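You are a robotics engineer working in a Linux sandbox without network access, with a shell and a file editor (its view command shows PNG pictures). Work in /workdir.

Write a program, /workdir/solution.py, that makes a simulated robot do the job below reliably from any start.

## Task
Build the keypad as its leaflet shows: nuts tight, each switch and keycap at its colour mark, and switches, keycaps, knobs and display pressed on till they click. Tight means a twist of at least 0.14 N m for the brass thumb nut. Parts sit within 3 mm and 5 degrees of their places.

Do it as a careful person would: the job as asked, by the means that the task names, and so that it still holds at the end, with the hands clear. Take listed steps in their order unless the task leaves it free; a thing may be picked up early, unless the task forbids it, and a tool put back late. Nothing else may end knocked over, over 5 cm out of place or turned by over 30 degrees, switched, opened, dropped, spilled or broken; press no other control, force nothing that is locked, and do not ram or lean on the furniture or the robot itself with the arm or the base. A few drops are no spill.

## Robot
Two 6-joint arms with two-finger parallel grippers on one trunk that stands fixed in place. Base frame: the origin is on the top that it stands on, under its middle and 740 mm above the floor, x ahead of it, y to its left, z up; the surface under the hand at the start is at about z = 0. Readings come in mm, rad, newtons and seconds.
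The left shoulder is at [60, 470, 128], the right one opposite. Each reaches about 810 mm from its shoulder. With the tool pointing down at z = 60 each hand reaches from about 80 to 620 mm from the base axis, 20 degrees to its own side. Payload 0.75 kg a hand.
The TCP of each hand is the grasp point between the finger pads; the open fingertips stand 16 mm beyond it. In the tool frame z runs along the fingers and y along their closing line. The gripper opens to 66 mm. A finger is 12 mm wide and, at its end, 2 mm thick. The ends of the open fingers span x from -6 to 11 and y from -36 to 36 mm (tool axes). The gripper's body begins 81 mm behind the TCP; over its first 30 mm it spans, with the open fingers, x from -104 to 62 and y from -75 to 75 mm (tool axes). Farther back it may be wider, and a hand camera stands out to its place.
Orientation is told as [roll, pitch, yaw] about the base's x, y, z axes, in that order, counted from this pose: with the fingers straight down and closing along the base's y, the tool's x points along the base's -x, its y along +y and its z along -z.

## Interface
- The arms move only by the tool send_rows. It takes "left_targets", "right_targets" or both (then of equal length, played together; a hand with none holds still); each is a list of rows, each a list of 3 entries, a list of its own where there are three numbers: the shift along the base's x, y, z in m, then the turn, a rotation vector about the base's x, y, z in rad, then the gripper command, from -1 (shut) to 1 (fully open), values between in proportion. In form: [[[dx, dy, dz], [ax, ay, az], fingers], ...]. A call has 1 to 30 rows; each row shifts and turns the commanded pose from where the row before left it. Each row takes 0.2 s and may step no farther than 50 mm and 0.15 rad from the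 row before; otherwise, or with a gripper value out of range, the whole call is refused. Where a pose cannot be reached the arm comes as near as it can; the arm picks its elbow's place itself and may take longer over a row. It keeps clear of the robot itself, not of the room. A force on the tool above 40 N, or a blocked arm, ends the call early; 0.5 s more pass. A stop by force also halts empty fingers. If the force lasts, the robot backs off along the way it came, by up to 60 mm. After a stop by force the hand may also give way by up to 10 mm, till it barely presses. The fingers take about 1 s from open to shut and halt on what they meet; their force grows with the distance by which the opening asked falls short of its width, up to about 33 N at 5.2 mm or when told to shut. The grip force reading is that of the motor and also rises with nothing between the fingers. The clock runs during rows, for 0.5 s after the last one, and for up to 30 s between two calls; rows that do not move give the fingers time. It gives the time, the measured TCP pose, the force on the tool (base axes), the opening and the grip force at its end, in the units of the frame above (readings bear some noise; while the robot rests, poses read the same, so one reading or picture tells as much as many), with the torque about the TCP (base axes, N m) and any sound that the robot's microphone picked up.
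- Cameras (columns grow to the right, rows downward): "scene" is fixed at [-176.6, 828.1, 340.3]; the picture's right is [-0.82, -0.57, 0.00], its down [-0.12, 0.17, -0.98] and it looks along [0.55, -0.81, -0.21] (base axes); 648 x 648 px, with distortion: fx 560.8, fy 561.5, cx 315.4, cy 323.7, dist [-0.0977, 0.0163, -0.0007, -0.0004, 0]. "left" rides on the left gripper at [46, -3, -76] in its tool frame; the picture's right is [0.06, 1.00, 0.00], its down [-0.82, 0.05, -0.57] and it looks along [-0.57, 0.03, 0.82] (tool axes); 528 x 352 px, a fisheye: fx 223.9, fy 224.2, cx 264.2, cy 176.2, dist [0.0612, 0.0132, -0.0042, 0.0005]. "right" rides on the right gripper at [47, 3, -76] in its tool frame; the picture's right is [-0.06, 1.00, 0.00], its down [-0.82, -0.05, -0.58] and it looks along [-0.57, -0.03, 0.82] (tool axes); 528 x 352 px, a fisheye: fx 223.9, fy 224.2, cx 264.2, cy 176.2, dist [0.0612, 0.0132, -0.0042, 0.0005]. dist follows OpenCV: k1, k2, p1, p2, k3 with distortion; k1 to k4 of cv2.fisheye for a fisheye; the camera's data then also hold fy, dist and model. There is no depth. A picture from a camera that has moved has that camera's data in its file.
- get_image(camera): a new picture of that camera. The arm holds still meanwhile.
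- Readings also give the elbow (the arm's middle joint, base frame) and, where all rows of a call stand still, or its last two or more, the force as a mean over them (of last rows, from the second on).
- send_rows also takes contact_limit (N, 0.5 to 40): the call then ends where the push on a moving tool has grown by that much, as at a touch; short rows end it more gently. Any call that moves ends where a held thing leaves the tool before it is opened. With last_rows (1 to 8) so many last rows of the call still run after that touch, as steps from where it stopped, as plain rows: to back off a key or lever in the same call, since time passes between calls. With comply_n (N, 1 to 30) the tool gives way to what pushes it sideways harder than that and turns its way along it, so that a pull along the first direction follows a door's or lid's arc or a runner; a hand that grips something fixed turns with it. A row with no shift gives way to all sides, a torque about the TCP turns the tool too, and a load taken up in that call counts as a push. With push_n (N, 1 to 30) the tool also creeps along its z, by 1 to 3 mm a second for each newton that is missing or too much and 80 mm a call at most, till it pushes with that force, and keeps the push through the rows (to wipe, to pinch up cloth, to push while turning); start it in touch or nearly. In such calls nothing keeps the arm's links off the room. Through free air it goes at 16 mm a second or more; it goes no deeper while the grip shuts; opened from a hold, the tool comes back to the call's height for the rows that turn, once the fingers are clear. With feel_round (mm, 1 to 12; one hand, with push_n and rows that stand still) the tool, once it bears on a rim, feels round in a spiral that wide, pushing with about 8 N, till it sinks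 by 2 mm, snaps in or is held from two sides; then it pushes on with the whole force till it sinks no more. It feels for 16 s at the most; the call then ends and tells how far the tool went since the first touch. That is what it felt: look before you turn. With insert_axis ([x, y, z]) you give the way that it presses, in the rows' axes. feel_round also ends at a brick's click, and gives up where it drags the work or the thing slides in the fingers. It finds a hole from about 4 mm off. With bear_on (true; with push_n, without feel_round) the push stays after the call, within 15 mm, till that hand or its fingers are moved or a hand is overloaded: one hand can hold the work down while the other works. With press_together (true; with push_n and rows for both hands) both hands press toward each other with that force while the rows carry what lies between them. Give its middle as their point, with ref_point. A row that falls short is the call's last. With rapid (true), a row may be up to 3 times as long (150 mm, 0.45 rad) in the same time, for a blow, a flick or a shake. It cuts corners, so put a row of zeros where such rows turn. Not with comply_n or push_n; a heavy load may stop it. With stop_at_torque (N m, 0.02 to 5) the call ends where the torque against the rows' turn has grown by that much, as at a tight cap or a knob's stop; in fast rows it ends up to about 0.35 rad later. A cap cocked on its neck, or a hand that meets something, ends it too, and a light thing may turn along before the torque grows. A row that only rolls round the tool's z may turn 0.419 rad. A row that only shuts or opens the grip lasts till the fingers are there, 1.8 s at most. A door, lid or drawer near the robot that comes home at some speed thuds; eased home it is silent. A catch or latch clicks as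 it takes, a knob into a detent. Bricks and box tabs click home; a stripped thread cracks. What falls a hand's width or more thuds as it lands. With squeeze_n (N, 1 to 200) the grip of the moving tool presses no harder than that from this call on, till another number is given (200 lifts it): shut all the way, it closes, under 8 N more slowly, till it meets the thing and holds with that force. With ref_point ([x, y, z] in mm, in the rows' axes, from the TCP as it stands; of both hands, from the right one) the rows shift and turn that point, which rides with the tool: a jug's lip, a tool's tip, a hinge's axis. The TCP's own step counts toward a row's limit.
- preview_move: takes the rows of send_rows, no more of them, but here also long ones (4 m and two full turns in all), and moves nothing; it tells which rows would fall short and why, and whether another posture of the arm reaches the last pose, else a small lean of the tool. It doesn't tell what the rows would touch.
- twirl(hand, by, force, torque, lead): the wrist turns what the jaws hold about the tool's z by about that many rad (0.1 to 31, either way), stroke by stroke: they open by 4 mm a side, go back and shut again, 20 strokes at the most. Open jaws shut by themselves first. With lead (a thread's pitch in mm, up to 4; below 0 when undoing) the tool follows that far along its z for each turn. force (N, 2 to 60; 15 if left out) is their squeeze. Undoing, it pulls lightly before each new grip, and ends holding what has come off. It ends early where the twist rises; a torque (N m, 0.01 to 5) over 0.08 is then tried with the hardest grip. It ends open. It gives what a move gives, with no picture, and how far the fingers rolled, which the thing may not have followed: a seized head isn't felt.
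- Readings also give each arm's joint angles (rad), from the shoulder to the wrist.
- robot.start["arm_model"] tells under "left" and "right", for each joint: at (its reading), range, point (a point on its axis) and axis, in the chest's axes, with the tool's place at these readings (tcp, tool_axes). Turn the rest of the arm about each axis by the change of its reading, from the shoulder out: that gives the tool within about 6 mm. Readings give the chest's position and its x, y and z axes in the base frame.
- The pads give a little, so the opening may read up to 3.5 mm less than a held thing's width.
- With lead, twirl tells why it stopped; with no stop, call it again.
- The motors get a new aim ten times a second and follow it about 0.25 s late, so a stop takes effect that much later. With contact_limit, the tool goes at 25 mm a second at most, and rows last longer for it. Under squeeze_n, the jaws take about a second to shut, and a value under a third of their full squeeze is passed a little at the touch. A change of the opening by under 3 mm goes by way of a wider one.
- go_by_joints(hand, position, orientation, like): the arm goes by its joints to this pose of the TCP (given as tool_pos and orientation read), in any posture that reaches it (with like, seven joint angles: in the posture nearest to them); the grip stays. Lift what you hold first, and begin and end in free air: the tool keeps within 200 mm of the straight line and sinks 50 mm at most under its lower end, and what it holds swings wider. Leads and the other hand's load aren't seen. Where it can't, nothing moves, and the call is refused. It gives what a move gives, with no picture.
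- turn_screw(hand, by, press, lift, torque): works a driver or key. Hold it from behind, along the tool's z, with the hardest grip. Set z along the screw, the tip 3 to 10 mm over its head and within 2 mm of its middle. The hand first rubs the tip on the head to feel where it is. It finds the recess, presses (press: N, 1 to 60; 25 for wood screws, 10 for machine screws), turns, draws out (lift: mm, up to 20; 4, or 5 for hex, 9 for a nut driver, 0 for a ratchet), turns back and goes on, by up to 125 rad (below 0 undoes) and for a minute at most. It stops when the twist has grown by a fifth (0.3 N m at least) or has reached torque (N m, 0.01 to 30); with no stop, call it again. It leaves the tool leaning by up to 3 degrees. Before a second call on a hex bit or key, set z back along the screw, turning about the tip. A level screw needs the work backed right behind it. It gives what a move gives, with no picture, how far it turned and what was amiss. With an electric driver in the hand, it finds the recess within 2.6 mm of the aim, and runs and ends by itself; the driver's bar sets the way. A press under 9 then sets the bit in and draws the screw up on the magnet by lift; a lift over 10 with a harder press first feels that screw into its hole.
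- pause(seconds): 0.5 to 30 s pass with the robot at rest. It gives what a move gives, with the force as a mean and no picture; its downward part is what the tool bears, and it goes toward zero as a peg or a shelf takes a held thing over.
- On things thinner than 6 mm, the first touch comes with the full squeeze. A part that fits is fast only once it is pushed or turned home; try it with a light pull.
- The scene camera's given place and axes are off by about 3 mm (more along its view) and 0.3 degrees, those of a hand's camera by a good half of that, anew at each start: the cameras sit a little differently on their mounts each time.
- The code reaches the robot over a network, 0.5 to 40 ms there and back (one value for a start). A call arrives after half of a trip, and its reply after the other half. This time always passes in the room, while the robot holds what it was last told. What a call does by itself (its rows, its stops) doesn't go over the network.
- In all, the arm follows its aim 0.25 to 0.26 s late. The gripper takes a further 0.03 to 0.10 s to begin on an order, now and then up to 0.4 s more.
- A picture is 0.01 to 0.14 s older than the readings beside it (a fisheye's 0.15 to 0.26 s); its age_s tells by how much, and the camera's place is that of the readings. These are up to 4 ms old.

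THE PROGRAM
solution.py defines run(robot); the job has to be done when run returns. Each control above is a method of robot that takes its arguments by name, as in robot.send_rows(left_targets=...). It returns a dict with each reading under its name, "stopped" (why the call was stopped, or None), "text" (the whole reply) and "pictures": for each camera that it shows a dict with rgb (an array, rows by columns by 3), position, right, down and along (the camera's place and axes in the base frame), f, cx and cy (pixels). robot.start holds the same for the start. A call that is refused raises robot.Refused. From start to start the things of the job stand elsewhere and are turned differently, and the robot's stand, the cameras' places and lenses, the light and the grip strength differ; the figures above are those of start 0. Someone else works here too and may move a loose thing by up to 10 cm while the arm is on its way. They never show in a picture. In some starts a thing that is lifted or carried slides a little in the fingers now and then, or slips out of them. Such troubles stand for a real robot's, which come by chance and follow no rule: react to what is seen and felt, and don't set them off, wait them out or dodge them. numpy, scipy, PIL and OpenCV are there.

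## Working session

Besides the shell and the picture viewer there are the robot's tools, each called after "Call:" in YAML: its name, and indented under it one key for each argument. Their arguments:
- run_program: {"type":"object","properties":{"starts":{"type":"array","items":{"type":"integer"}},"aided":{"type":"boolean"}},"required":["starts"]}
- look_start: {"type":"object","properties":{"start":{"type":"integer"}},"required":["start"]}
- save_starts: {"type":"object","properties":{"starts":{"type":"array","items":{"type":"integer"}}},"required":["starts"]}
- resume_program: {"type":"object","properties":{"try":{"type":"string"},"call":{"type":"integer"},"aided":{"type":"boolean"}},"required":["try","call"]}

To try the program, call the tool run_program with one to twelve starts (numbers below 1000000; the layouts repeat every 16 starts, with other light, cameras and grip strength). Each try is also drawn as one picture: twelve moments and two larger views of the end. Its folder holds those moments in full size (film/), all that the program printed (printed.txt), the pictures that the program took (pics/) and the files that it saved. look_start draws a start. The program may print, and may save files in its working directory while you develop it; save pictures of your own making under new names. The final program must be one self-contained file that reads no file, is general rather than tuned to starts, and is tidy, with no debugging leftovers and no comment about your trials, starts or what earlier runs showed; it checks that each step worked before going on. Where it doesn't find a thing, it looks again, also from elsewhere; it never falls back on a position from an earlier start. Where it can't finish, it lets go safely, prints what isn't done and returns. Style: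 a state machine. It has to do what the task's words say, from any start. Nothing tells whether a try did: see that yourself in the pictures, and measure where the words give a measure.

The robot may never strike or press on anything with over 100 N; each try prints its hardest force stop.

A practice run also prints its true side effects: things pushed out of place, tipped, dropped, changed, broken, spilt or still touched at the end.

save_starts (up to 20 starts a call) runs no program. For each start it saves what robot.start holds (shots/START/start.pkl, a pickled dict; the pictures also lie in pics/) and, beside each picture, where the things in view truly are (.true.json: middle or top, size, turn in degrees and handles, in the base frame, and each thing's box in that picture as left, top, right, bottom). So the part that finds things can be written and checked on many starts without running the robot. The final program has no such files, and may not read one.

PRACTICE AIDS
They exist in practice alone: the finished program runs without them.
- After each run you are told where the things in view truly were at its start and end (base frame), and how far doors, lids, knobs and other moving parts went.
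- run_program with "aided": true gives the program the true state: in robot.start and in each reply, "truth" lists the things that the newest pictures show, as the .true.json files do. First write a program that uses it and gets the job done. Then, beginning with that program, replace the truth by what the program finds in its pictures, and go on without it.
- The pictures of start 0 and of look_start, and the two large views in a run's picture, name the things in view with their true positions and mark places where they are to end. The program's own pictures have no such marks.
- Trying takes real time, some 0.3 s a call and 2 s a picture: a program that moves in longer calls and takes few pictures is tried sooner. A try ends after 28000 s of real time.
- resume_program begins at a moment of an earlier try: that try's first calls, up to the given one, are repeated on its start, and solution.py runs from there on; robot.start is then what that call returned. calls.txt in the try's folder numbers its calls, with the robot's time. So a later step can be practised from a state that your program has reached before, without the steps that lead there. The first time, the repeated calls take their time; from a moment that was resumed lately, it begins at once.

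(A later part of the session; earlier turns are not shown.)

```bash
cd /workdir; wc -l src/p_job.py; sed -n 1,460p src/p_job.py
```

```text
908 src/p_job.py


# ---------------------------------------------------------------- the job

MOST_FAILURES = 14
LONGEST_JOB = 5000.0    # in seconds
OVER_KEYS = 56.0        # a height in the case's frame at which a part passes safely over all that is on it
GOOD_SHARE = 0.35       # of a large part's outline that a picture has to bear out
BOARD_FLOORS = (17, 4, 29)      # about how high a loose board lies: on the rack, on the bench, on the studs
SMALL_PARTS_REGION = np.array([(10, -580), (515, 140)])
BOARDS_REGION = np.array([(60, -120), (540, 450)])


class Step:
    """One board or small part that goes onto the case, or, without a place there, only out of its way."""

    def __init__(self, part, at=None, under=None, near=None):
        self.part, self.under, self.failures = part, under, 0
        self.near = near        # where to fetch it from, if that matters
        self.mounted = False    # whether it has been let go on its seat
        self.snapped = False    # whether it has been heard to snap in
        self.twists = []        # what a nut has borne in each stroke
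        self.board = part if isinstance(part, Board) else None
        if self.board:
            self.name, self.seat = part.name, pose(part.seat)
        else:
            self.kind, self.name = part[0], f"{part[1]} {part[0]}"
            self.shape, self.fitting = SHAPES[self.kind], FITTINGS[self.kind]
            self.seat = None if at is None else pose((*at, self.fitting.home))


def leaflet_steps():
    steps = []
    for board in BOARDS:
        steps.append(Step(board, under=steps[-1] if steps else None))
    plate = steps[-1]
    steps += [Step(("nut", "brass"), (x, STUD_Y), plate) for x in STUD_X]
    switches = [Step(("switch", colour), (KEY_X[colour], STUD_Y), plate) for colour in COLOURS]
    steps += switches + [Step(("cap", switch.part[1]), switch.seat[:2, 3], switch) for switch in switches]
    steps.append(Step(("display", "purple"), apply(pose(CIRCUIT.seat), HEADER.mean(axis=0))[:2], plate))
    return steps + [Step(("knob", "grey"), CIRCUIT.seat[:2] + at, plate) for at in ENCODERS]


class Job:
    """The state machine. Each state is a method that returns the next state."""

    def __init__(self, robot):
        self.robot = robot
        self.left, self.right = Arm(robot, "left"), Arm(robot, "right")
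        self.arm = self.left            # the arm at work; all poses are as this arm sees them
        self.to_do, self.done, self.left_undone = leaflet_steps(), [], []
        self.mat = self.case = self.case_goal = self.drag = None
        self.case_moves = 0
        self.case_seen = 0.0            # when a picture last bore out both the sides and the ends of the case
        self.overview = None            # a picture of the case from before a board in the hand hides it
        self.surveyed = self.second_round = False
        self.boards, self.homes = {}, {}    # where each loose board was last seen, and where it can be put back
        self.edge_grip = None           # the tool's pose in the frame of the board at hand, were it held by its edges
        self.suspects = None            # after a part has popped out, the steps that are still to be checked
        self.sightings = []
        self.target = None              # the sighting being fetched, with its pictures and its pose
        self.grip = self.held = None    # the grip in use, and the pose of the held part in the tool's frame

    def run(self):
        state = self.survey
        while state:
            try:
                state = state()
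            except Exception as trouble:
                log('TROUBLE',trouble,'' if isinstance(trouble,Trouble) else __import__('traceback').format_exc())  #dbg
                print(f"trouble in {state.__name__}: {trouble}")
                state = None if state == self.finish else self.count_failure
        missing = [step.name for step in self.left_undone + self.to_do]
        missing += ["a part that popped out and did not click again"] * (self.right.clicks() < len(self.pressed()))
        print("not done: " + ", ".join(missing) if missing else "the keypad is built")

    @property
    def step(self):
        return self.to_do[0]

    # ------------------------------------------------------------ what lies where

    def pressed(self):
        """The steps done whose parts hold by a click."""
        return [step for step in self.done if not step.board and step.fitting.force]

    def topmost(self, steps):
        """Those of these steps whose parts have nothing on them."""
        return [step for step in steps if not step.board and all(other.under is not step for other in self.done)]

    def mounted_places(self):
        """The middles of the small parts that are on the keypad by now."""
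        return [apply(self.case @ step.seat, step.shape.middle) for step in self.done if not step.board]

    def holding(self):
        """Whether the fingers' opening fits the grip in use; an indirect grip may have the part by its corners."""
        return self.arm.holds(self.grip.width, 2 if self.grip.direct else 9)

    def check_holding(self):
        if not self.holding():
            raise Trouble(f"the {self.step.name} is no longer in the hand")

    def keypad(self, *more):
        """The case with all that is on it by now, and with what these further steps add."""
        steps = self.done + list(more)
        blocks = [block(apply(step.seat, square(*step.shape.size)), step.fitting.home)
                  for step in steps if not step.board]
        return stack([step.board for step in steps if step.board], blocks)

    def obstacles(self, but=None):
        """Boxes around the mat, the keypad and the loose small parts."""
        along = self.mat[1] - self.mat[0]
        boxes = [(level(self.mat[0], np.arctan2(along[1], along[0])),
                  [(0, 0, -20), (np.linalg.norm(along), 840, MAT_TOP)])]
        boxes += [(self.case, corners) for corners in self.keypad().blocks + [block(square(*CASE.size), -20)]]
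        boxes += [(self.case, block(circle(6, STUD_TOP, (x, STUD_Y)), 0)) for x in STUD_X]
        for sighting in self.sightings:
            score, part = sighting.best()
            if sighting is not but and score > 0.75:
                boxes.append((sighting.fits[part][1], block(square(*SHAPES[part[0]].size + 2), -10)))
            elif sighting is not but and sighting.clearness > 0.25:
                boxes.append((pose(sighting.at), block(square(22, 22, 8), -20)))
        return boxes

    def free_spot(self, near):
        """A bare place on the mat, close to a point."""
        boards = [footprint(CASE, self.case)] + [footprint(board, frame) for board, frame in self.boards.items()]

        def cost(spot):
            room = [np.linalg.norm((spot - sighting.at)[:2]) - 12 for sighting in self.sightings]
            room += [-inside(corners, spot) for corners in boards]
            room += [inside(self.mat, spot), 540 - reach_of("right", spot)]
            return shortfall(np.array(room) / 42) + np.linalg.norm((spot - near)[:2]) / 600

        return min(ground_grid((210, -370), (440, 10), MAT_TOP, 12.0).reshape(-1, 3), key=cost)

    def look_past(self, view):
        """A copy of the picture without the pixels of the thing in the hand."""
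        view = copy(view)
        if self.held is not None:
            corners = self.step.board.rim if self.step.board else self.step.shape.corners
            view.blank(apply(view.tool @ self.held, corners))
        return view

    def search(self, board, last_seen, floors):
        """Looks for a large part where it was last seen, then all over the arm's side. Returns its pose."""
        self.arm.gap = self.arm.gap if self.held is not None else FULL_OPENING
        for all_over in (False, True):
            views = [self.look_past(view) for view in look_from(self.arm, SURVEYS[self.arm.side] * all_over)]
            at = (locate(views, board, floors, BENCH)[0] if all_over else last_seen)[:3, 3]
            views = []
            for _ in range(4):
                views.append(self.look_past(look_at(self.arm, at, 105, views)))
                frame, shares = locate(views, board, floors, at[:2] + [[-170], [170]])
                if min(shares) > GOOD_SHARE and len(views) > 1:
                    return frame
                if shares[0] > GOOD_SHARE:
                    at = (at + frame[:3, 3]) / 2
                elif len(views) > 1:
                    break
        raise Trouble(f"the {board.name} is not to be seen")

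    def find_case(self):
        self.case = self.search(self.keypad(), self.case, [MAT_TOP + CASE_FEET])
        self.case_seen = self.arm.reply["time"]

    def sees_case(self, views):
        """Updates the case's pose if these pictures bear it out. Its ends may glare and need not always show."""
        keypad, now = self.keypad(), self.arm.reply["time"]
        rounds = [(4, NEAR, True), (4, WIDE, True)] + [(1.5, NEAR, False)] * (now < self.case_seen + 90)
        for lengthwise, reaches, with_ends in rounds:
            frame, (sides, ends) = follow_outlines(views, keypad, level(self.case[:3, 3], yaw_of(self.case)),
                                                   (lengthwise, 4, 3, 0.006, 0.006, 0.03), reaches)
            counts = follow_outlines.last  #dbg
            newest = follow_outlines(views[-1:], keypad, frame, (1, 1, 1, 0.003, 0.003, 0.005), (3, 2))[1][0]
            log('  case #%d'%views[-1].n,ps(frame),'by',(inverse(self.case)@frame)[:3,3].round(1),'%.2f %.2f'%(sides,ends),*counts,'newest %.2f'%newest)  #dbg
            shown = ends > GOOD_SHARE * (0.6 if sides > 0.6 else 1)
            if sides > GOOD_SHARE and newest > 0.6 * GOOD_SHARE and (shown or not with_ends):
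                self.case, self.case_seen = frame, now if with_ends else self.case_seen
                return True
        return False

    def measure_case(self, views):
        if not self.sees_case(views):
            self.arm.rise(30)
            self.find_case()
            raise Trouble("the case was not where it had been")

    def use(self, arm):
        if arm is not self.arm:
            park(self.arm)
            self.arm = arm
            self.find_case()

    def sight(self, views, region):
        """Renews the sightings in a region as far as these pictures show it, the wanted part on the keypad included."""
        self.sightings = [old for old in self.sightings if np.any(old.at[:2] < region[0])
                          or np.any(old.at[:2] > region[1]) or not clear_views(views, old.at, 1)]
        found = find_sightings(views, footprint(CASE, self.case), region)
        self.sightings += found
        if self.done and not self.step.board:
            for sighting in found:
                if sighting.best()[0] < 0.92 and sighting.score(self.step.part) < 0.74 and sighting.clearness > 0.15:
                    sighting.try_lying(views, self.step.part)
            self.sightings += find_strays(views, self.case, self.mat, self.step.part, self.mounted_places())

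    def look_along_keypad(self):
        views = []
        for x in (-75, -75, 0, 0, 75, 75):
            views.append(look_at(self.arm, apply(self.case, (x, 0, 20)), 55, views[-1:], self.obstacles()))
        return views

    def look_around(self, at):
        views, self.arm.gap = [], FULL_OPENING
        for _ in range(3):
            views.append(look_at(self.arm, at, 100, views))
        self.sight(views, np.clip(at[:2] + [[-130], [130]], *SMALL_PARTS_REGION))

    def seen_on_seat(self, step, view):
        """Whether the part shows on its seat, in this picture or else in one from elsewhere."""
        views = [view]
        while True:
            self.measure_case(views[-1:])
            seat = self.case @ step.seat
            score, frame = Matcher(views[-1], apply(seat, step.shape.middle), step.shape, 6).match(seat)
            log('  on seat %.2f'%score,(inverse(seat)@frame)[:2,3].round(1),paint_of(patches_of(views[-1:],step.kind,frame),step.kind,frame))  #dbg
            bare = likeness(views[-1:], "switch", self.case @ step.under.seat) if step.kind == "cap" else 0
            seen = score > max(SHOWN[step.kind], bare) and np.linalg.norm(step_to(seat, frame)[:2]) < 4
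            if seen or len(views) > 1:
                return seen
            views.append(look_at(self.arm, seat[:3, 3], 55, views, self.obstacles()))

    # ------------------------------------------------------------ states: the course of the job

    def survey(self):
        """Calibrates both arms and notes where the boards, the mat, the case and the small parts lie."""
        self.arm = self.left
        views = calibrate(self.left)
        self.boards = {board: locate(views, board, BOARD_FLOORS[:2], BOARDS_REGION)[0] for board in BOARDS}
        self.arm = self.right
        views = calibrate(self.right)
        self.mat = find_mat(views)
        self.case, shares = locate(views, CASE, [MAT_TOP + CASE_FEET], BENCH)
        if min(shares) < GOOD_SHARE:
            self.find_case()
        self.sight(views, SMALL_PARTS_REGION)
        align(self.right, views, touch_mat(self.right, [self.free_spot(near) for near in TOUCH_PLACES]))
        self.mat, self.surveyed = find_mat(views), True
        if min(shares) > GOOD_SHARE:
            self.case = follow_outlines(views, CASE, self.case, (8, 8, 10, 0.01, 0.01, 0.05), WIDE)[0]
        log('  case after touches',ps(self.case))  #dbg
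        return self.choose_step

    def choose_step(self):
        while self.to_do and (self.step.failures > MOST_FAILURES or self.step.under in self.left_undone):
            self.left_undone.append(self.to_do.pop(0))
        if not self.to_do and self.left_undone and not self.second_round:
            self.to_do, self.left_undone, self.second_round = self.left_undone, [], True
            for step in self.to_do:
                step.failures = 1
        if not (self.to_do and self.step.mounted):
            self.doubt_a_part()
        if not self.to_do:
            return self.review
        if self.arm.reply["time"] > LONGEST_JOB:
            return self.finish
        if not self.surveyed:
            return self.survey
        if self.step.seat is not None and self.plan_case():
            return self.clear_way
        self.use(self.left if self.step.board else self.right)
        if self.step.mounted:
            return self.check_board if self.step.board else self.check_part
        return self.find_board if self.step.board else self.find_part

    def doubt_a_part(self):
        """If a part has popped out, puts one of those near the hand at that time back on the list."""
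        if self.right.clicks() >= len(self.pressed()):
            self.suspects = None
        elif self.suspects is None:
            hand = inverse(self.case) @ self.right.popped_at
            on_top = sorted(self.topmost(self.pressed()), key=lambda step: np.linalg.norm(step_to(hand, step.seat)[:2]))
            # The nearest one is the likeliest by far, and its catch does not take at every try.
            self.suspects = on_top[:1] * 4 + on_top[1:3] + on_top[:1] * 2
        self.suspects = self.suspects and [step for step in self.suspects if step in self.done]
        if self.suspects:
            self.redo(self.suspects.pop(0))

    def redo(self, step):
        step.twists = []
        self.done.remove(step)
        self.to_do.insert(0, step)

    def plan_case(self):
        """Whether the case has to be moved; if so, sets its goal and the next drag toward it."""
        for_boards = self.step.board is not None
        now = awkwardness(self.case, for_boards, self.mat)
        margin = 0.9 if self.case_goal is None and (self.done or self.case_moves) else 0.3
        if now > margin and self.case_goal is None:
            boards = [point for board, frame in self.boards.items() for point in apply(frame, board.rim)]
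            parts = [sighting.at for sighting in self.sightings if sighting.best()[0] > 0.75]
            self.case_goal = place_for_case(self.case, for_boards, self.mat, boards, parts)
        self.drag = None
        if now > margin and now > awkwardness(self.case_goal, for_boards, self.mat) + margin and self.case_moves < 14:
            top = max([CASE.size[2]] + [step.board.seat[2] + step.board.size[2] for step in self.done if step.board])
            self.drag = next_drag(self.case, self.case_goal, self.mat, top, self.obstacles(), self.arm.side)
        log('  awkward %.2f'%now,'goal',None if self.case_goal is None else (ps(self.case_goal),'%.2f'%awkwardness(self.case_goal,for_boards,self.mat)),self.drag and (self.drag.side,self.drag.end,ps(self.drag.way[-1])))  #dbg
        self.case_goal = self.case_goal if self.drag else None
        return self.drag is not None

    def clear_way(self):
        """Has a small part set aside if it lies where the case is to go."""
        self.case_moves += 1
        for sighting in self.sightings:
            score, part = sighting.best()
            if score > 0.75 and self.case_moves < 8 and in_the_way(self.drag.way, self.case_goal, sighting.at)[0]:
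                self.to_do.insert(0, Step(part, near=sighting.at))
                return self.choose_step
        return self.move_case

    def step_done(self):
        log('DONE',self.step.name,'failures',self.step.failures)  #dbg
        self.done.append(self.to_do.pop(0))
        return self.choose_step

    def count_failure(self):
        if not self.to_do:
            return self.finish
        self.step.failures += 1
        return self.finish if self.step.failures > 2 * MOST_FAILURES else self.recover

    def recover(self):
        """Lifts the hand clear, and goes on with or without the part in it."""
        if self.held is None and self.arm.gap == 0:
            self.arm.set_gap(max(self.arm.reading("opening") + LETTING_GO, STUD_GAP))
        self.arm.rise(50)
        if self.held is None:
            return self.choose_step
        if not self.holding():
            return self.lose_part
        if self.step.board:
            return self.put_board_back
        take_anew = self.step.failures % 3 == 0 or self.step.seat is None or not self.grip.direct
        return self.set_part_down if take_anew else self.check_hold

    def lose_part(self):
        """The part has left the fingers; it is looked for where it may have fallen."""
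        at = apply(self.arm.true_pose(), self.held[:3, 3])
        print(f"the {self.step.name} slipped out of the fingers")
        self.held = None
        self.arm.set_gap(FULL_OPENING)
        if self.step.board:
            self.boards[self.step.board] = pose(np.r_[at[:2], RACK_TOP])
        else:
            self.look_around(at * (1, 1, 0) + 15 * UP)
            if beside_case(self.case, at)[0] < 5:
                floor = self.case[2, 3] + STRAY_FLOOR
                self.sightings.append(Sighting(np.r_[at[:2], floor + 7], 0.6, {}, floor=floor))
        return self.choose_step

    def review(self):
        """Takes a last look at each topmost part, and tells of any that does not show on its seat."""
        self.arm.gap = FULL_OPENING
        for step in sorted(self.topmost(self.done), key=lambda step: step.seat[0, 3]):
            with suppress(Trouble):
                view = look_at(self.arm, (self.case @ step.seat)[:3, 3], 55, (), self.obstacles())
                if not self.seen_on_seat(step, view):
                    print(f"the {step.name} could not be made out on its seat")
        return self.finish

    def finish(self):
        if self.held is not None:
            self.put_board_back() if self.step.board else self.set_part_down()
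        self.arm.rise(30)
        park(self.arm)

    # ------------------------------------------------------------ states: the case and the boards

    def move_case(self):
        """Leads one end of the case toward where both arms reach it, by the stud or by the nut on it."""
        self.use(self.left if self.drag.side == "left" else self.right)
        arm, end, grip = self.arm, self.drag.end, self.drag.grip
        arm.gap = FULL_OPENING
        arm.arrive(raised(self.case @ grip, 50))
        if not self.sees_case([arm.look()]):
            self.find_case()
            arm.arrive(raised(self.case @ grip, 50))
        arm.gap = STUD_GAP
        arm.land(raised(self.case @ grip, 8), 1.5)
        arm.sink_to((self.case @ grip)[2, 3] + 1.5)
        arm.set_gap(0)
        log('  shut',arm.reading('opening'),arm.reading('finger_force'))  #dbg
        nuts = [step for step in self.done if not step.board and step.kind == "nut" and step.seat[0, 3] * end > 0]
        if arm.holds(SHAPES["nut"].size[0] if nuts else 5):
            floor = arm.true_pose()[2, 3]
            arm.draw_up(6, step=8)
            way = dragged(self.case, end, self.drag.way[-1])
            lift = step_to(arm.to_read(way[0] @ grip), arm.aim)
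            log('  lifted',lift.round(2),'real %.1f'%(arm.true_pose()[2,3]-floor))  #dbg
            stopped = arm.follow([nudged(arm.to_read(frame @ grip), lift) for frame in way[1:] + way[-1:]])
            for _ in range(3):
                short = step_to(arm.true_pose(), way[-1] @ grip)[:2]
                if not stopped and np.linalg.norm(short) > 5:
                    stopped = arm.shift(np.clip(short, -20, 20), pace=6, rest=2)
            self.case = raised(arm.true_pose() @ inverse(grip), floor - arm.true_pose()[2, 3])
            log('  at end real %.1f'%(arm.true_pose()[2,3]-floor),arm.reading('contact_force'))  #dbg
            arm.sink_to(floor + 2, beyond=20)
        arm.set_gap(STUD_GAP)
        arm.rise(50)
        for step in nuts:
            self.redo(step)
        self.find_case()
        return self.choose_step

    def find_board(self):
        """Takes a close look at the case and at the board, and chooses the grip."""
        arm, board = self.arm, self.step.board
        arm.gap = FULL_OPENING
        if self.step.failures:
            self.boards[board] = self.search(board, self.boards[board], BOARD_FLOORS)
        lying, seat = self.boards[board], self.case @ self.step.seat
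        if board is DAMPER and np.sin(yaw_of(lying)) > 0:
            lying = lying @ level((0, 0, 0), np.pi)
        tool = min(board_grips(), key=lambda grip: strain(arm.side, lying @ grip) + strain(arm.side, seat @ grip)
                   + reach_of(arm.side, (seat @ grip)[:3, 3]) / 500)
        # A board that has come to lie on the case hides it; it goes back to its place first.
        on_case = beside_case(self.case, apply(lying, board.rim)).min() < 3 and board in self.homes
        if not on_case:
            arm.go(board_view(seat, tool))
            self.overview = arm.look()
            self.measure_case([self.overview])
        arm.arrive(board_view(lying, tool))
        view = arm.look()
        lying, shares = follow_outlines([view], board, lying, (6, 6, 4, 0.1, 0.02, 0.05), WIDE[1:])
        log('  board #%d'%view.n,ps(lying),shares.round(2),*follow_outlines.last)  #dbg
        if min(shares) < 0.7 * GOOD_SHARE:
            raise Trouble(f"the {board.name} is not where it had been")
        if not on_case:
            self.homes.setdefault(board, lying)
        self.edge_grip, self.grip = tool, Grip(0, lying, tool, board.size[1], board.size[1] + 14, not on_case)
        # Inside the case's rim there is no room for a finger beside the circuit board.
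        if board is CIRCUIT:
            self.grip = Grip(0, lying, by_header(tool), 5, 18, not on_case)
        return self.pick_board

    def pick_board(self):
        arm, grip = self.arm, self.grip
        tool = grip.part @ grip.tool
        arm.gap = min(grip.gap, FULL_OPENING)
        arm.land(raised(tool, 10), 1.2)
        if grip.direct and grip.part[2, 3] > RACK_TOP - 5:
            arm.sink_to(tool[2, 3])
        else:
            arm.feel_down(arm.true_pose()[2, 3] - tool[2, 3] + 2, ease=0.4)
        arm.set_gap(0)
        log('  shut',arm.reading('opening'),(inverse(tool)@arm.true_pose())[:3,3].round(1))  #dbg
        if not self.holding():
            arm.set_gap(grip.gap)
            raise Trouble(f"the fingers missed the {self.step.name}")
        self.held = inverse(arm.true_pose()) @ grip.part
```

```bash
cd /workdir; sed -n 460,908p src/p_job.py
```

```text
        self.held = inverse(arm.true_pose()) @ grip.part
        arm.shift(40 * UP, pace=10)
        self.check_holding()
        return self.lay_board if grip.direct else self.put_board_back

    def put_board_back(self):
        arm, home = self.arm, self.homes[self.step.board]
        arm.arrive(raised(home @ inverse(self.held), 30), pace=30)
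        arm.feel_down(34)
        arm.set_gap(self.grip.width + LETTING_GO)
        self.held, self.boards[self.step.board] = None, home
        self.step.failures += 1
        arm.rise(45)
        return self.choose_step

    def measure_board(self, view, spreads, reaches):
        """Updates the pose of the board in the hand. Returns whether the picture bears it out."""
        self.check_holding()
        frame, shares = follow_outlines([view], self.step.board, view.tool @ self.held, spreads, reaches)
        log('  held #%d'%view.n,ps(inverse(view.tool@self.held)@frame),shares.round(2),*follow_outlines.last,'to seat',ps(inverse(self.case@self.step.seat)@frame))  #dbg
        # Seen from the header in the board's middle, its ends lie too far off.
        shown = (shares[0] if self.step.board is CIRCUIT else min(shares)) > 0.7 * GOOD_SHARE
        if shown:
            self.held = inverse(view.tool) @ frame
        return shown

    def lay_board(self):
        """Lowers the board over the studs and lets go above its seat, for it to slide down them."""
        arm, step = self.arm, self.step

        def goal(height):
            return raised(self.case @ step.seat @ inverse(self.held), height)

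        arm.arrive(goal(38), pace=30)
        view = arm.look()
        if not (self.measure_board(view, (2, 2, 2, 0.03, 0.03, 0.02), NEAR)
                or self.measure_board(view, (6, 6, 6, 0.1, 0.1, 0.05), (20,) + WIDE)):
            raise Trouble(f"the {step.name} has shifted in the fingers")
        hover = STUD_TOP - step.seat[2, 3] + 5
        for _ in range(4):
            arm.land(goal(hover), 0.6)
            view = arm.look()
            self.measure_board(view, (1, 1, 1.5, 0.01, 0.015, 0.01), NEAR)
            self.measure_case([self.overview, self.look_past(view)])
            log('  holes',self.hole_misses().round(1).tolist())  #dbg
            if np.linalg.norm(self.hole_misses()[:, :2], axis=1).max() < 1.0:
                break
        arm.sink_to(goal(2)[2, 3])
        self.measure_board(arm.look(), (2, 2, 2, 0.03, 0.05, 0.02), NEAR)
        log('  holes sunk',self.hole_misses().round(1).tolist())  #dbg
        if self.hole_misses()[:, 2].max() > -1.5:
            raise Trouble(f"the {step.name} did not go over the studs")
        arm.set_gap(self.grip.gap if step.board is CIRCUIT else self.grip.width + LETTING_GO)
        self.held, step.mounted = None, True
        arm.rise(45)
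        return self.check_board

    def hole_misses(self):
        """Where the holes of the board in the hand are, each counted from the top of its stud."""
        studs = np.array([(x, STUD_Y, STUD_TOP) for x in STUD_X])
        holes = (studs - self.step.seat[:3, 3]) * (1, 1, 0)
        return apply(inverse(self.case) @ self.arm.true_pose() @ self.held, holes) - studs

    def check_board(self):
        """Looks whether the board lies flat on its seat, judged against the case in the same picture."""
        arm, step = self.arm, self.step
        self.boards[step.board] = self.case @ step.seat
        arm.gap, step.mounted = FULL_OPENING, False
        arm.go(board_view(self.case @ step.seat, self.edge_grip), over=0)
        view, below = arm.look(), self.keypad()
        below.blocks = self.keypad(step).blocks
        case, shares = follow_outlines([view], below, self.case, (4, 4, 3, 0.006, 0.006, 0.03))
        log('  case under it',(inverse(self.case)@case)[:3,3].round(1),shares.round(2),*follow_outlines.last)  #dbg
        self.case = case if shares[0] > GOOD_SHARE else self.case
        frame, shares = follow_outlines([view], step.board, self.case @ step.seat, (3, 3, 3, 0.03, 0.03, 0.02))
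        off = step_to(self.case @ step.seat, frame)
        log('  laid #%d'%view.n,ps(inverse(self.case@step.seat)@frame),shares.round(2),*follow_outlines.last)  #dbg
        if min(shares) < 0.7 * GOOD_SHARE or np.linalg.norm(off[:3] / (3, 3, 4)) > 1 or np.linalg.norm(off[3:]) > 0.045:
            raise Trouble(f"the {step.name} does not lie on its seat")
        del self.boards[step.board]
        return self.step_done

    # ------------------------------------------------------------ states: fetching a small part

    def taken_for(self):
        return shared_out(self.sightings,
                          [step.part for step in self.to_do + self.left_undone if step.seat is not None])

    def find_part(self):
        """Takes a close look at the likeliest sighting of the part."""
        arm, part, taken_for = self.arm, self.step.part, self.taken_for()
        arm.gap = FULL_OPENING
        ratings = {sighting: sighting.rating(part, taken_for.get(sighting)) for sighting in self.sightings}
        likely = [sighting for sighting in self.sightings
                  if part not in sighting.ruled_out and ratings[sighting] > 0.33]
        if self.step.near is not None:
            likely = [sighting for sighting in likely if np.linalg.norm(sighting.at - self.step.near) < 25]
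            if not likely:
                self.to_do.pop(0)
                return self.choose_step
        if not likely:
            self.sight(look_from(arm, SURVEYS[arm.side]) + self.look_along_keypad(), SMALL_PARTS_REGION)
            self.step.failures += 2
            raise Trouble(f"the {self.step.name} had to be searched for anew")
        sighting = self.target = max(likely, key=ratings.get)
        expected = sighting.best()[0] > 0.75 and not sighting.floor
        known = self.mounted_places()
        known += [other.at for other in self.sightings
                  if other is not sighting and other.best()[0] > max(0.85, other.score(part) + 0.1)]
        sighting.ruled_out.add(part)
        sighting.inspect(lambda earlier: look_at(arm, sighting.at, 35, earlier, self.obstacles()), part, known)
        log('  inspect',part,sighting.at.round(),[v.n for v in sighting.views],'K' if sighting.floor else '',{p[0][:3]+p[1][:3]:round(f[0],2) for p,f in sighting.fits.items() if p},ps(sighting.fits[part][1]) if part in sighting.fits else '')  #dbg
        # On the keypad, a part's dark edges hardly show.
        least = max((0.55 if sighting.floor else 0.68) - 0.012 * self.step.failures, 0.6 if part[0] == "cap" else 0.48)
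        least += BURIAL_COST * burial(sighting.middle(part), self.case, self.mat) if part in sighting.fits else 0
        if sighting.score(part) > least:
            self.sightings += [new for new in sighting.split_off(part)
                               if all(np.linalg.norm((new.at - old.at)[:2]) > 10 for old in self.sightings)]
            # Another part may fit a little better as long as that one has been seen elsewhere.
            if sighting.score(part) >= max(sighting.score(self.taken_for().get(sighting)), sighting.best()[0] - 0.1):
                sighting.ruled_out.clear()
                self.sightings = [other for other in self.sightings if other is sighting or not other.floor]
                return self.pick_part
        if sighting.floor:
            self.sightings.remove(sighting)
        elif expected and sighting.best()[0] < 0.68:
            self.look_around(sighting.at)
            raise Trouble(f"the {self.step.name} is not where it had been")
        return self.find_part

    def choose_grip(self, options):
        """The best grip that the arm can get to; what has been tried on this sighting counts for less."""
        arm, tried = self.arm, self.target.tried

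        def cost(grip):
            return grip.cost + 0.7 * sum(np.linalg.norm(step_to(grip.part @ grip.tool, old)[3:]) < 0.15
                                         for old in tried)

        for grip in sorted(options, key=cost)[:20]:
            tool = grip.part @ grip.tool
            if arm.can_go(pose(-2.5 * outward_at(arm.side, tool)) @ tool):
                tried.append(tool)
                return grip
        raise Trouble(f"there is no way to take hold of the {self.step.name}")

    def pick_part(self):
        arm, step, sighting = self.arm, self.step, self.target
        frame = sighting.fits[step.part][1]
        if step.kind == "nut" and step.seat is not None and tilt_of(frame) < 0.4:
            step.mounted = np.linalg.norm(step_to(self.case @ step.seat, frame)[:2]) < 2.5
            if step.mounted:    # it may have caught the thread, and the case would come along
                return self.take_nut_anew
        upright, lowest = tilt_of(frame) < 0.16, step.shape.lowest(frame)
        frame = level(frame[:3, 3], yaw_of(frame)) if upright else frame
        # On the bench, the floor tells the height better than the pictures do.
        lift = MAT_TOP * (inside(self.mat, sighting.at) + lowest > 0.5) - step.shape.lowest(frame)
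        if not sighting.floor and (upright or abs(lift) < 5):
            frame = raised(frame, lift)
        grip = self.choose_grip(grips(arm.side, step.kind, frame, self.obstacles(but=sighting)))
        log('  grip cost %.2f'%grip.cost,'direct',grip.direct,'gap',grip.gap,ps(grip.part@grip.tool@hand_down((0,0,0))))  #dbg
        self.grip, arm.gap, frame = grip, grip.gap, grip.part
        arm.arrive(raised(frame @ grip.tool, 35))
        lean, standing = 0.1 * (not upright), upright and not sighting.floor
        spreads = (3, 3, 3 * (not standing), lean, lean, max(lean, 0.15 * bool(step.shape.period)))
        top = apply(frame, step.shape.corners)[:, 2].max()
        clear = top + 3 - apply(frame @ grip.tool, finger_points(20))[:, 2].min()
        for height in (clear, 4):
            sighting.views = ([] if standing else sighting.views) + [arm.look()]
            frame = fit_shape(patches_of(sighting.views, step.kind, frame), step.part, frame, spreads, (3, 2, 1, 0, 0))
            score = likeness(sighting.views[-1:], step.kind, frame)
            log('  pre #%d'%sighting.views[-1].n,ps(frame),'%.2f'%score)  #dbg
            if score < 0.3:
                raise Trouble(f"the {step.name} has moved")
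            arm.land(raised(frame @ grip.tool, height), 1.2 if height > 4 else 0.8)
        arm.sink_to((frame @ grip.tool)[2, 3])
        arm.set_gap(0, HARDEST if grip.direct else 12)
        if not self.holding():
            arm.set_gap(grip.gap)
            raise Trouble(f"the fingers missed the {step.name}")
        # The pads centre and square the part; they leave its place and its lean along their faces as it was.
        off = step_to(inverse(grip.tool), inverse(arm.true_pose()) @ frame)
        self.held = nudged(inverse(grip.tool), off * (1, 0, 1, 0, 1, 0))
        log('  shut',arm.reading('opening'),'off',off.round(2))  #dbg
        self.sightings = [other for other in self.sightings if np.linalg.norm((other.at - sighting.at)[:2]) > 12]
        arm.shift(35 * UP, pace=12)
        self.check_holding()
        return self.check_hold if grip.direct and step.seat is not None else self.set_part_down

    def measure_part(self):
        """Updates the pose of the part in the hand. One picture tells little of its depth and lean."""
        arm, step = self.arm, self.step
        self.check_holding()
        view = arm.look().in_tool()
        patches = patches_of([view], step.kind, self.held)
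        frame = fit_shape(patches, step.part, self.held, (4, 0.5, 4, 0.01, 0.15, 0.01), (4, 3, 2, 1, 0, 0, 0))
        loose = frame  #dbg
        if abs(step_to(self.held, frame)[4]) < 0.2:
            before, after = (apply(entry, step.shape.middle) - view.camera[:3, 3] for entry in (self.held, frame))
            across_sight = np.linalg.norm(np.cross(unit(before), after))
            slid = abs(after[2] - before[2]) > (2.5 if across_sight > 1.5 else 4.5)
            shift = after * (1 if slid else before[2] / after[2]) - before
            frame = fit_shape(patches, step.part, pose(shift) @ self.held, (2, 0.5, 2 * slid, 0, 0, 0), (1, 0, 0))
        log('  hold #%d'%view.n,'loose',(step_to(self.held,loose)*[1,1,1,57,57,57]).round(1),'%.2f'%likeness([view],step.kind,loose),'taken',step_to(self.held,frame)[:3].round(1),'%.2f'%likeness([view],step.kind,frame),'at',frame[:3,3].round(1))  #dbg
        gain = likeness([view], step.kind, frame) - likeness([view], step.kind, self.held)
        log('    gain %.2f'%gain)  #dbg
        if gain > 0.03 or gain > -0.02 and np.linalg.norm(step_to(self.held, frame)[:3]) < 1.2:
            self.held = frame

    def set_part_down(self):
        """Stands the part on a bare place, as upright as it goes, to take it anew from there."""
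        arm, step = self.arm, self.step
        spot = self.free_spot(np.array([300, -230, 0]))
        goal = setting_down(arm.side, step.kind, self.held, spot, self.obstacles())
        arm.arrive(raised(goal, 35))
        self.measure_part()
        goal = setting_down(arm.side, step.kind, self.held, spot, self.obstacles())
        log('  set down',ps(goal@self.held),'tool',ps(goal@hand_down((0,0,0))))  #dbg
        arm.arrive(raised(goal, 20), over=0)
        arm.land(raised(goal, 10), 2.0)
        arm.feel_down(18)
        frame = arm.true_pose() @ self.held
        arm.set_gap(arm.reading("opening") + LETTING_GO)
        self.held = None
        middle = apply(frame, step.shape.middle)
        self.sightings.append(Sighting(middle, 0.5, {step.part: (0.76, frame)}, disturbed=True))
        step.failures += 1
        arm.rise(45)
        return self.choose_step

    # ------------------------------------------------------------ states: mounting a small part

    def at_seat(self, tool, height):
        """This tool pose, given in the part's frame, with the part this high over its seat and either way round."""
        # The camera sees the case best when it looks from the middle toward the nearer end.
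        seat, side = self.step.seat, self.arm.side
        tools = [self.case @ seat @ level((0, 0, 0), np.pi * (seat[0, 3] < 0) + turn) @ tool for turn in (0, np.pi)]
        return raised(tools[strain(side, tools[0]) > strain(side, tools[1]) + 0.4], height)

    def mounting_pose(self, height):
        """The tool pose that has the held part this high over where it first meets its seat."""
        return self.at_seat(inverse(self.held), self.step.fitting.entry - self.step.fitting.home + height)

    def check_hold(self):
        """Measures the part in the fingers against the bare mat beside the keypad."""
        tool = self.mounting_pose(20)
        tool[:2, 3] = self.free_spot(tool[:3, 3])[:2]
        self.arm.go(tool)
        self.measure_part()
        off = step_to(inverse(self.grip.tool), self.held)
        if abs(off[0]) > 4 or not -3 < off[2] < 3.5 or abs(off[4]) > 0.1:
            return self.set_part_down
        return self.align_part

    def align_part(self):
        """Looks at the seat and brings the part close over it."""
        arm = self.arm
        arm.arrive(self.mounting_pose(OVER_KEYS - self.step.fitting.entry) @ pose((-30, 0, 0)))
        overview = self.look_past(arm.look())
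        self.measure_case([overview])
        arm.land(self.mounting_pose(12), attempts=1)
        self.measure_case([overview, self.look_past(arm.look())])
        for _ in range(2):
            miss = arm.land(self.mounting_pose(8), 0.55, attempts=5)
            log('  hover miss',(step_to(arm.true_pose(), self.mounting_pose(8))*[1,1,1,57,57,57]).round(1))  #dbg
            if np.linalg.norm(miss[:2]) < 0.7 and abs(miss[2]) < 3:
                break
        self.check_holding()
        return self.start_nut if self.step.kind == "nut" else self.press_part

    def above_seat(self):
        return (inverse(self.case @ self.step.seat) @ self.arm.true_pose() @ self.held)[:3, 3]

    def clicks_due(self):
        """The count of clicks once this part and all before it are home."""
        return max(self.arm.clicks(), len(self.pressed())) + 1

    def let_go(self, width):
        """Opens the fingers while they still press a little; easing off fully would wrench the part sideways."""
        self.arm.ease_off(0.5)
        self.arm.set_gap(width + LETTING_GO)
        self.held, self.step.mounted = None, True
        self.arm.rise(60)

    def press_part(self):
        """Presses the part on until it clicks; where it bears on a rim, the hand feels round for the way in."""
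        arm, step = self.arm, self.step
        heard, found = len(arm.sounds), step.fitting.found - step.fitting.home
        arm.press(step.fitting.force, self.above_seat()[2] + 6, self.clicks_due(), self.above_seat()[2] - found)
        log('  pressed',arm.sounds[heard:],self.above_seat().round(1))  #dbg
        if SNAP not in arm.sounds[heard:] and self.above_seat()[2] > found and self.holding():
            arm.ease_off()
            arm.feel_round(step.fitting.force)
            log('  felt round',arm.sounds[heard:],self.above_seat().round(1))  #dbg
        step.snapped, (*aside, height) = SNAP in arm.sounds[heard:], self.above_seat()
        sunk = -2.5 < height < found and np.hypot(*aside) < 2.5 and step.kind != "cap" and self.holding()
        if not step.snapped and not sunk:
            raise Trouble(f"the {step.name} did not go in")
        self.let_go(self.grip.width)
        return self.step_done if step.snapped else self.check_part

    def reach_around(self, room):
        """Centres the fingers, open by this much more than its width, around the part on its seat."""
        arm, around = self.arm, self.at_seat(direct_grip(self.step.kind), 0.5)
        arm.gap = self.step.shape.size[0] + room
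        arm.arrive(raised(around, 30))
        arm.land(raised(around, 4), 0.7)
        arm.sink_to(around[2, 3])

    def reseat(self):
        """Draws the part up a little and presses it down again, for a catch that has let go takes only then.

        The switch under a keycap takes only once the keycap has come off it, so that goes higher, held lightly."""
        arm, loaded = self.arm, self.arm.aim
        if self.step.kind == "cap":
            arm.ease_off()
            arm.set_gap(0, 4)
            arm.draw_up(4.5, step=3)
            arm.set_gap(0)
        else:
            arm.draw_up(1.5, step=3)
        arm.move(line(arm.aim, loaded, 2.0) + [loaded] * 3)

    def press_again(self):
        """Takes hold of a part on its seat that has not clicked or may have popped out, and presses it home."""
        arm, step = self.arm, self.step
        width, heard, due = step.shape.size[0], len(arm.sounds), self.clicks_due()
        self.reach_around(14)
        arm.set_gap(0)
        log('  regrip',arm.reading('opening'),arm.clicks()-due)  #dbg
        if not arm.holds(width, 3):
            arm.set_gap(width + LETTING_GO)
            arm.rise(45)
            return self.take_back
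        arm.press(step.fitting.force + 2, 8, due)
        log('  pressed again',arm.clicks()-due)  #dbg
        if arm.clicks() < due and arm.holds(width, 3):
            z=arm.read_pose()[2,3]  #dbg
            self.reseat()
            log('  reseated','%.1f'%(arm.read_pose()[2,3]-z),arm.sounds[heard:],arm.reading('opening'),arm.clicks()-due)  #dbg
        self.let_go(width)
        sounds = arm.sounds[heard:]
        step.snapped |= SNAP in sounds
        if sum(sounds) < 0 or sounds[-1:] == [POP]:
            raise Trouble(f"the {step.name} popped out")
        return self.step_done if step.snapped else self.take_back

    def take_back(self):
        """The part is not home, so it counts as a loose part that lies on the keypad."""
        step = self.step
        frame, step.mounted, step.snapped, step.twists = self.case @ step.seat, False, False, []
        self.suspects = None
        self.look_around(frame[:3, 3])
        middle = apply(frame, step.shape.middle)
        self.sightings.append(Sighting(middle, 0.5, {step.part: (0.76, frame)}, disturbed=True, floor=frame[2, 3]))
        raise Trouble(f"the {step.name} is not home")

    def check_part(self):
        """Looks whether the part that was let go is on its seat."""
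        self.arm.gap = 40
        self.arm.go(self.at_seat(grip_pose((0, 0, 0)) @ pose((-15, 0, 0)), 48))
        if not self.seen_on_seat(self.step, self.arm.look()):
            return self.take_back
        if self.step.kind == "nut":
            return self.take_nut_anew
        return self.step_done if self.arm.clicks() > len(self.pressed()) else self.press_again

    # ------------------------------------------------------------ states: the nuts

    def start_nut(self):
        """Sets the nut onto the stud and loosens the grip."""
        arm = self.arm
        if not arm.feel_down(13):
            raise Trouble("the nut did not meet the stud")
        log('  on stud',self.above_seat().round(1))  #dbg
        self.held, self.step.mounted = None, True
        arm.set_gap(0, 15)
        return self.run_nut_down

    def regrip_nut(self, squeeze):
        """Opens the fingers, rolls back, and shuts them again around the stud. Returns whether they hold the nut."""
        arm = self.arm
        arm.set_gap(28)
        between_tips = apply(arm.true_pose(), TIPS - (NUT_OFF_MIDDLE, 0, 0))
        off = apply(self.case @ self.step.seat, 5.5 * UP) - between_tips
        arm.shift(np.clip(0.4 * off, -2, 2))
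        arm.roll_to(-2.2)
        arm.set_gap(0, squeeze)
        log('    regrip off',off.round(1),'op',arm.reading('opening'))  #dbg
        return arm.holds(self.step.shape.size[0])

    def leave_nut(self):
        self.arm.set_gap(self.step.shape.size[0] + LETTING_GO)
        self.arm.rise(45)

    def run_nut_down(self):
        """Turns the nut with a light grip until it goes hard."""
        for _ in range(14):
            if self.arm.roll_to(2.5, stop_at_torque=0.1) or not self.regrip_nut(15):
                break
        self.leave_nut()
        return self.check_part

    def take_nut_anew(self):
        self.reach_around(12)
        return self.tighten_nut

    def twist_nut(self, idle):
        """One short stroke. Returns the highest twist that the nut has borne, beyond the wrist's idle twist."""
        twists = []
        while len(twists) < 5 and self.arm.sure_of_aim and max(twists, default=0) < TIGHT + 0.05:
            self.arm.roll(0.2, 0.1)
            twists.append(self.arm.twist() - idle)
        log('    twists',np.round(twists,2),'idle %.2f'%idle)  #dbg
        return max(twists, default=0)

    def tighten_nut(self):
        """Turns the nut with the hardest grip until it has twice borne more than the twist asked for."""
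        arm, step, idle = self.arm, self.step, []
        for _ in range(3):
            arm.roll(0.1)
            idle.append(arm.twist())
        for stroke in range(6):
            if not arm.sure_of_aim or not self.regrip_nut(HARDEST):
                break
            step.twists.append(self.twist_nut(np.mean(idle)))
            if sorted([0] + step.twists)[-2] > TIGHT + (0.03 if len(step.twists) < 6 else 0.01):
                return self.prove_nut
            if stroke and max(step.twists[-2:]) < 0.06 and step.failures < MOST_FAILURES and self.regrip_nut(15):
                step.failures, step.twists = step.failures + 1, []
                return self.run_nut_down
        bare_stud = stroke == 0 and arm.reading("opening") < 8
        self.leave_nut()
        if bare_stud:
            return self.take_back
        raise Trouble("the nut is not tight yet")

    def prove_nut(self):
        """Readings of the twist are noisy, so a steady stroke has to end at the twist asked for as well."""
        arm, step = self.arm, self.step
        stopped = arm.sure_of_aim and self.regrip_nut(HARDEST) and arm.roll(2.1, 0.15, stop_at_torque=TIGHT + 0.01)
        self.leave_nut()
        if "torque" not in (stopped or "") and step.failures < 5:
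            raise Trouble("the nut did not stop the stroke")
        print(f"the {step.name} has borne {max(step.twists):.2f} N m")
        return self.step_done


def run(robot):
    Job(robot).run()
```

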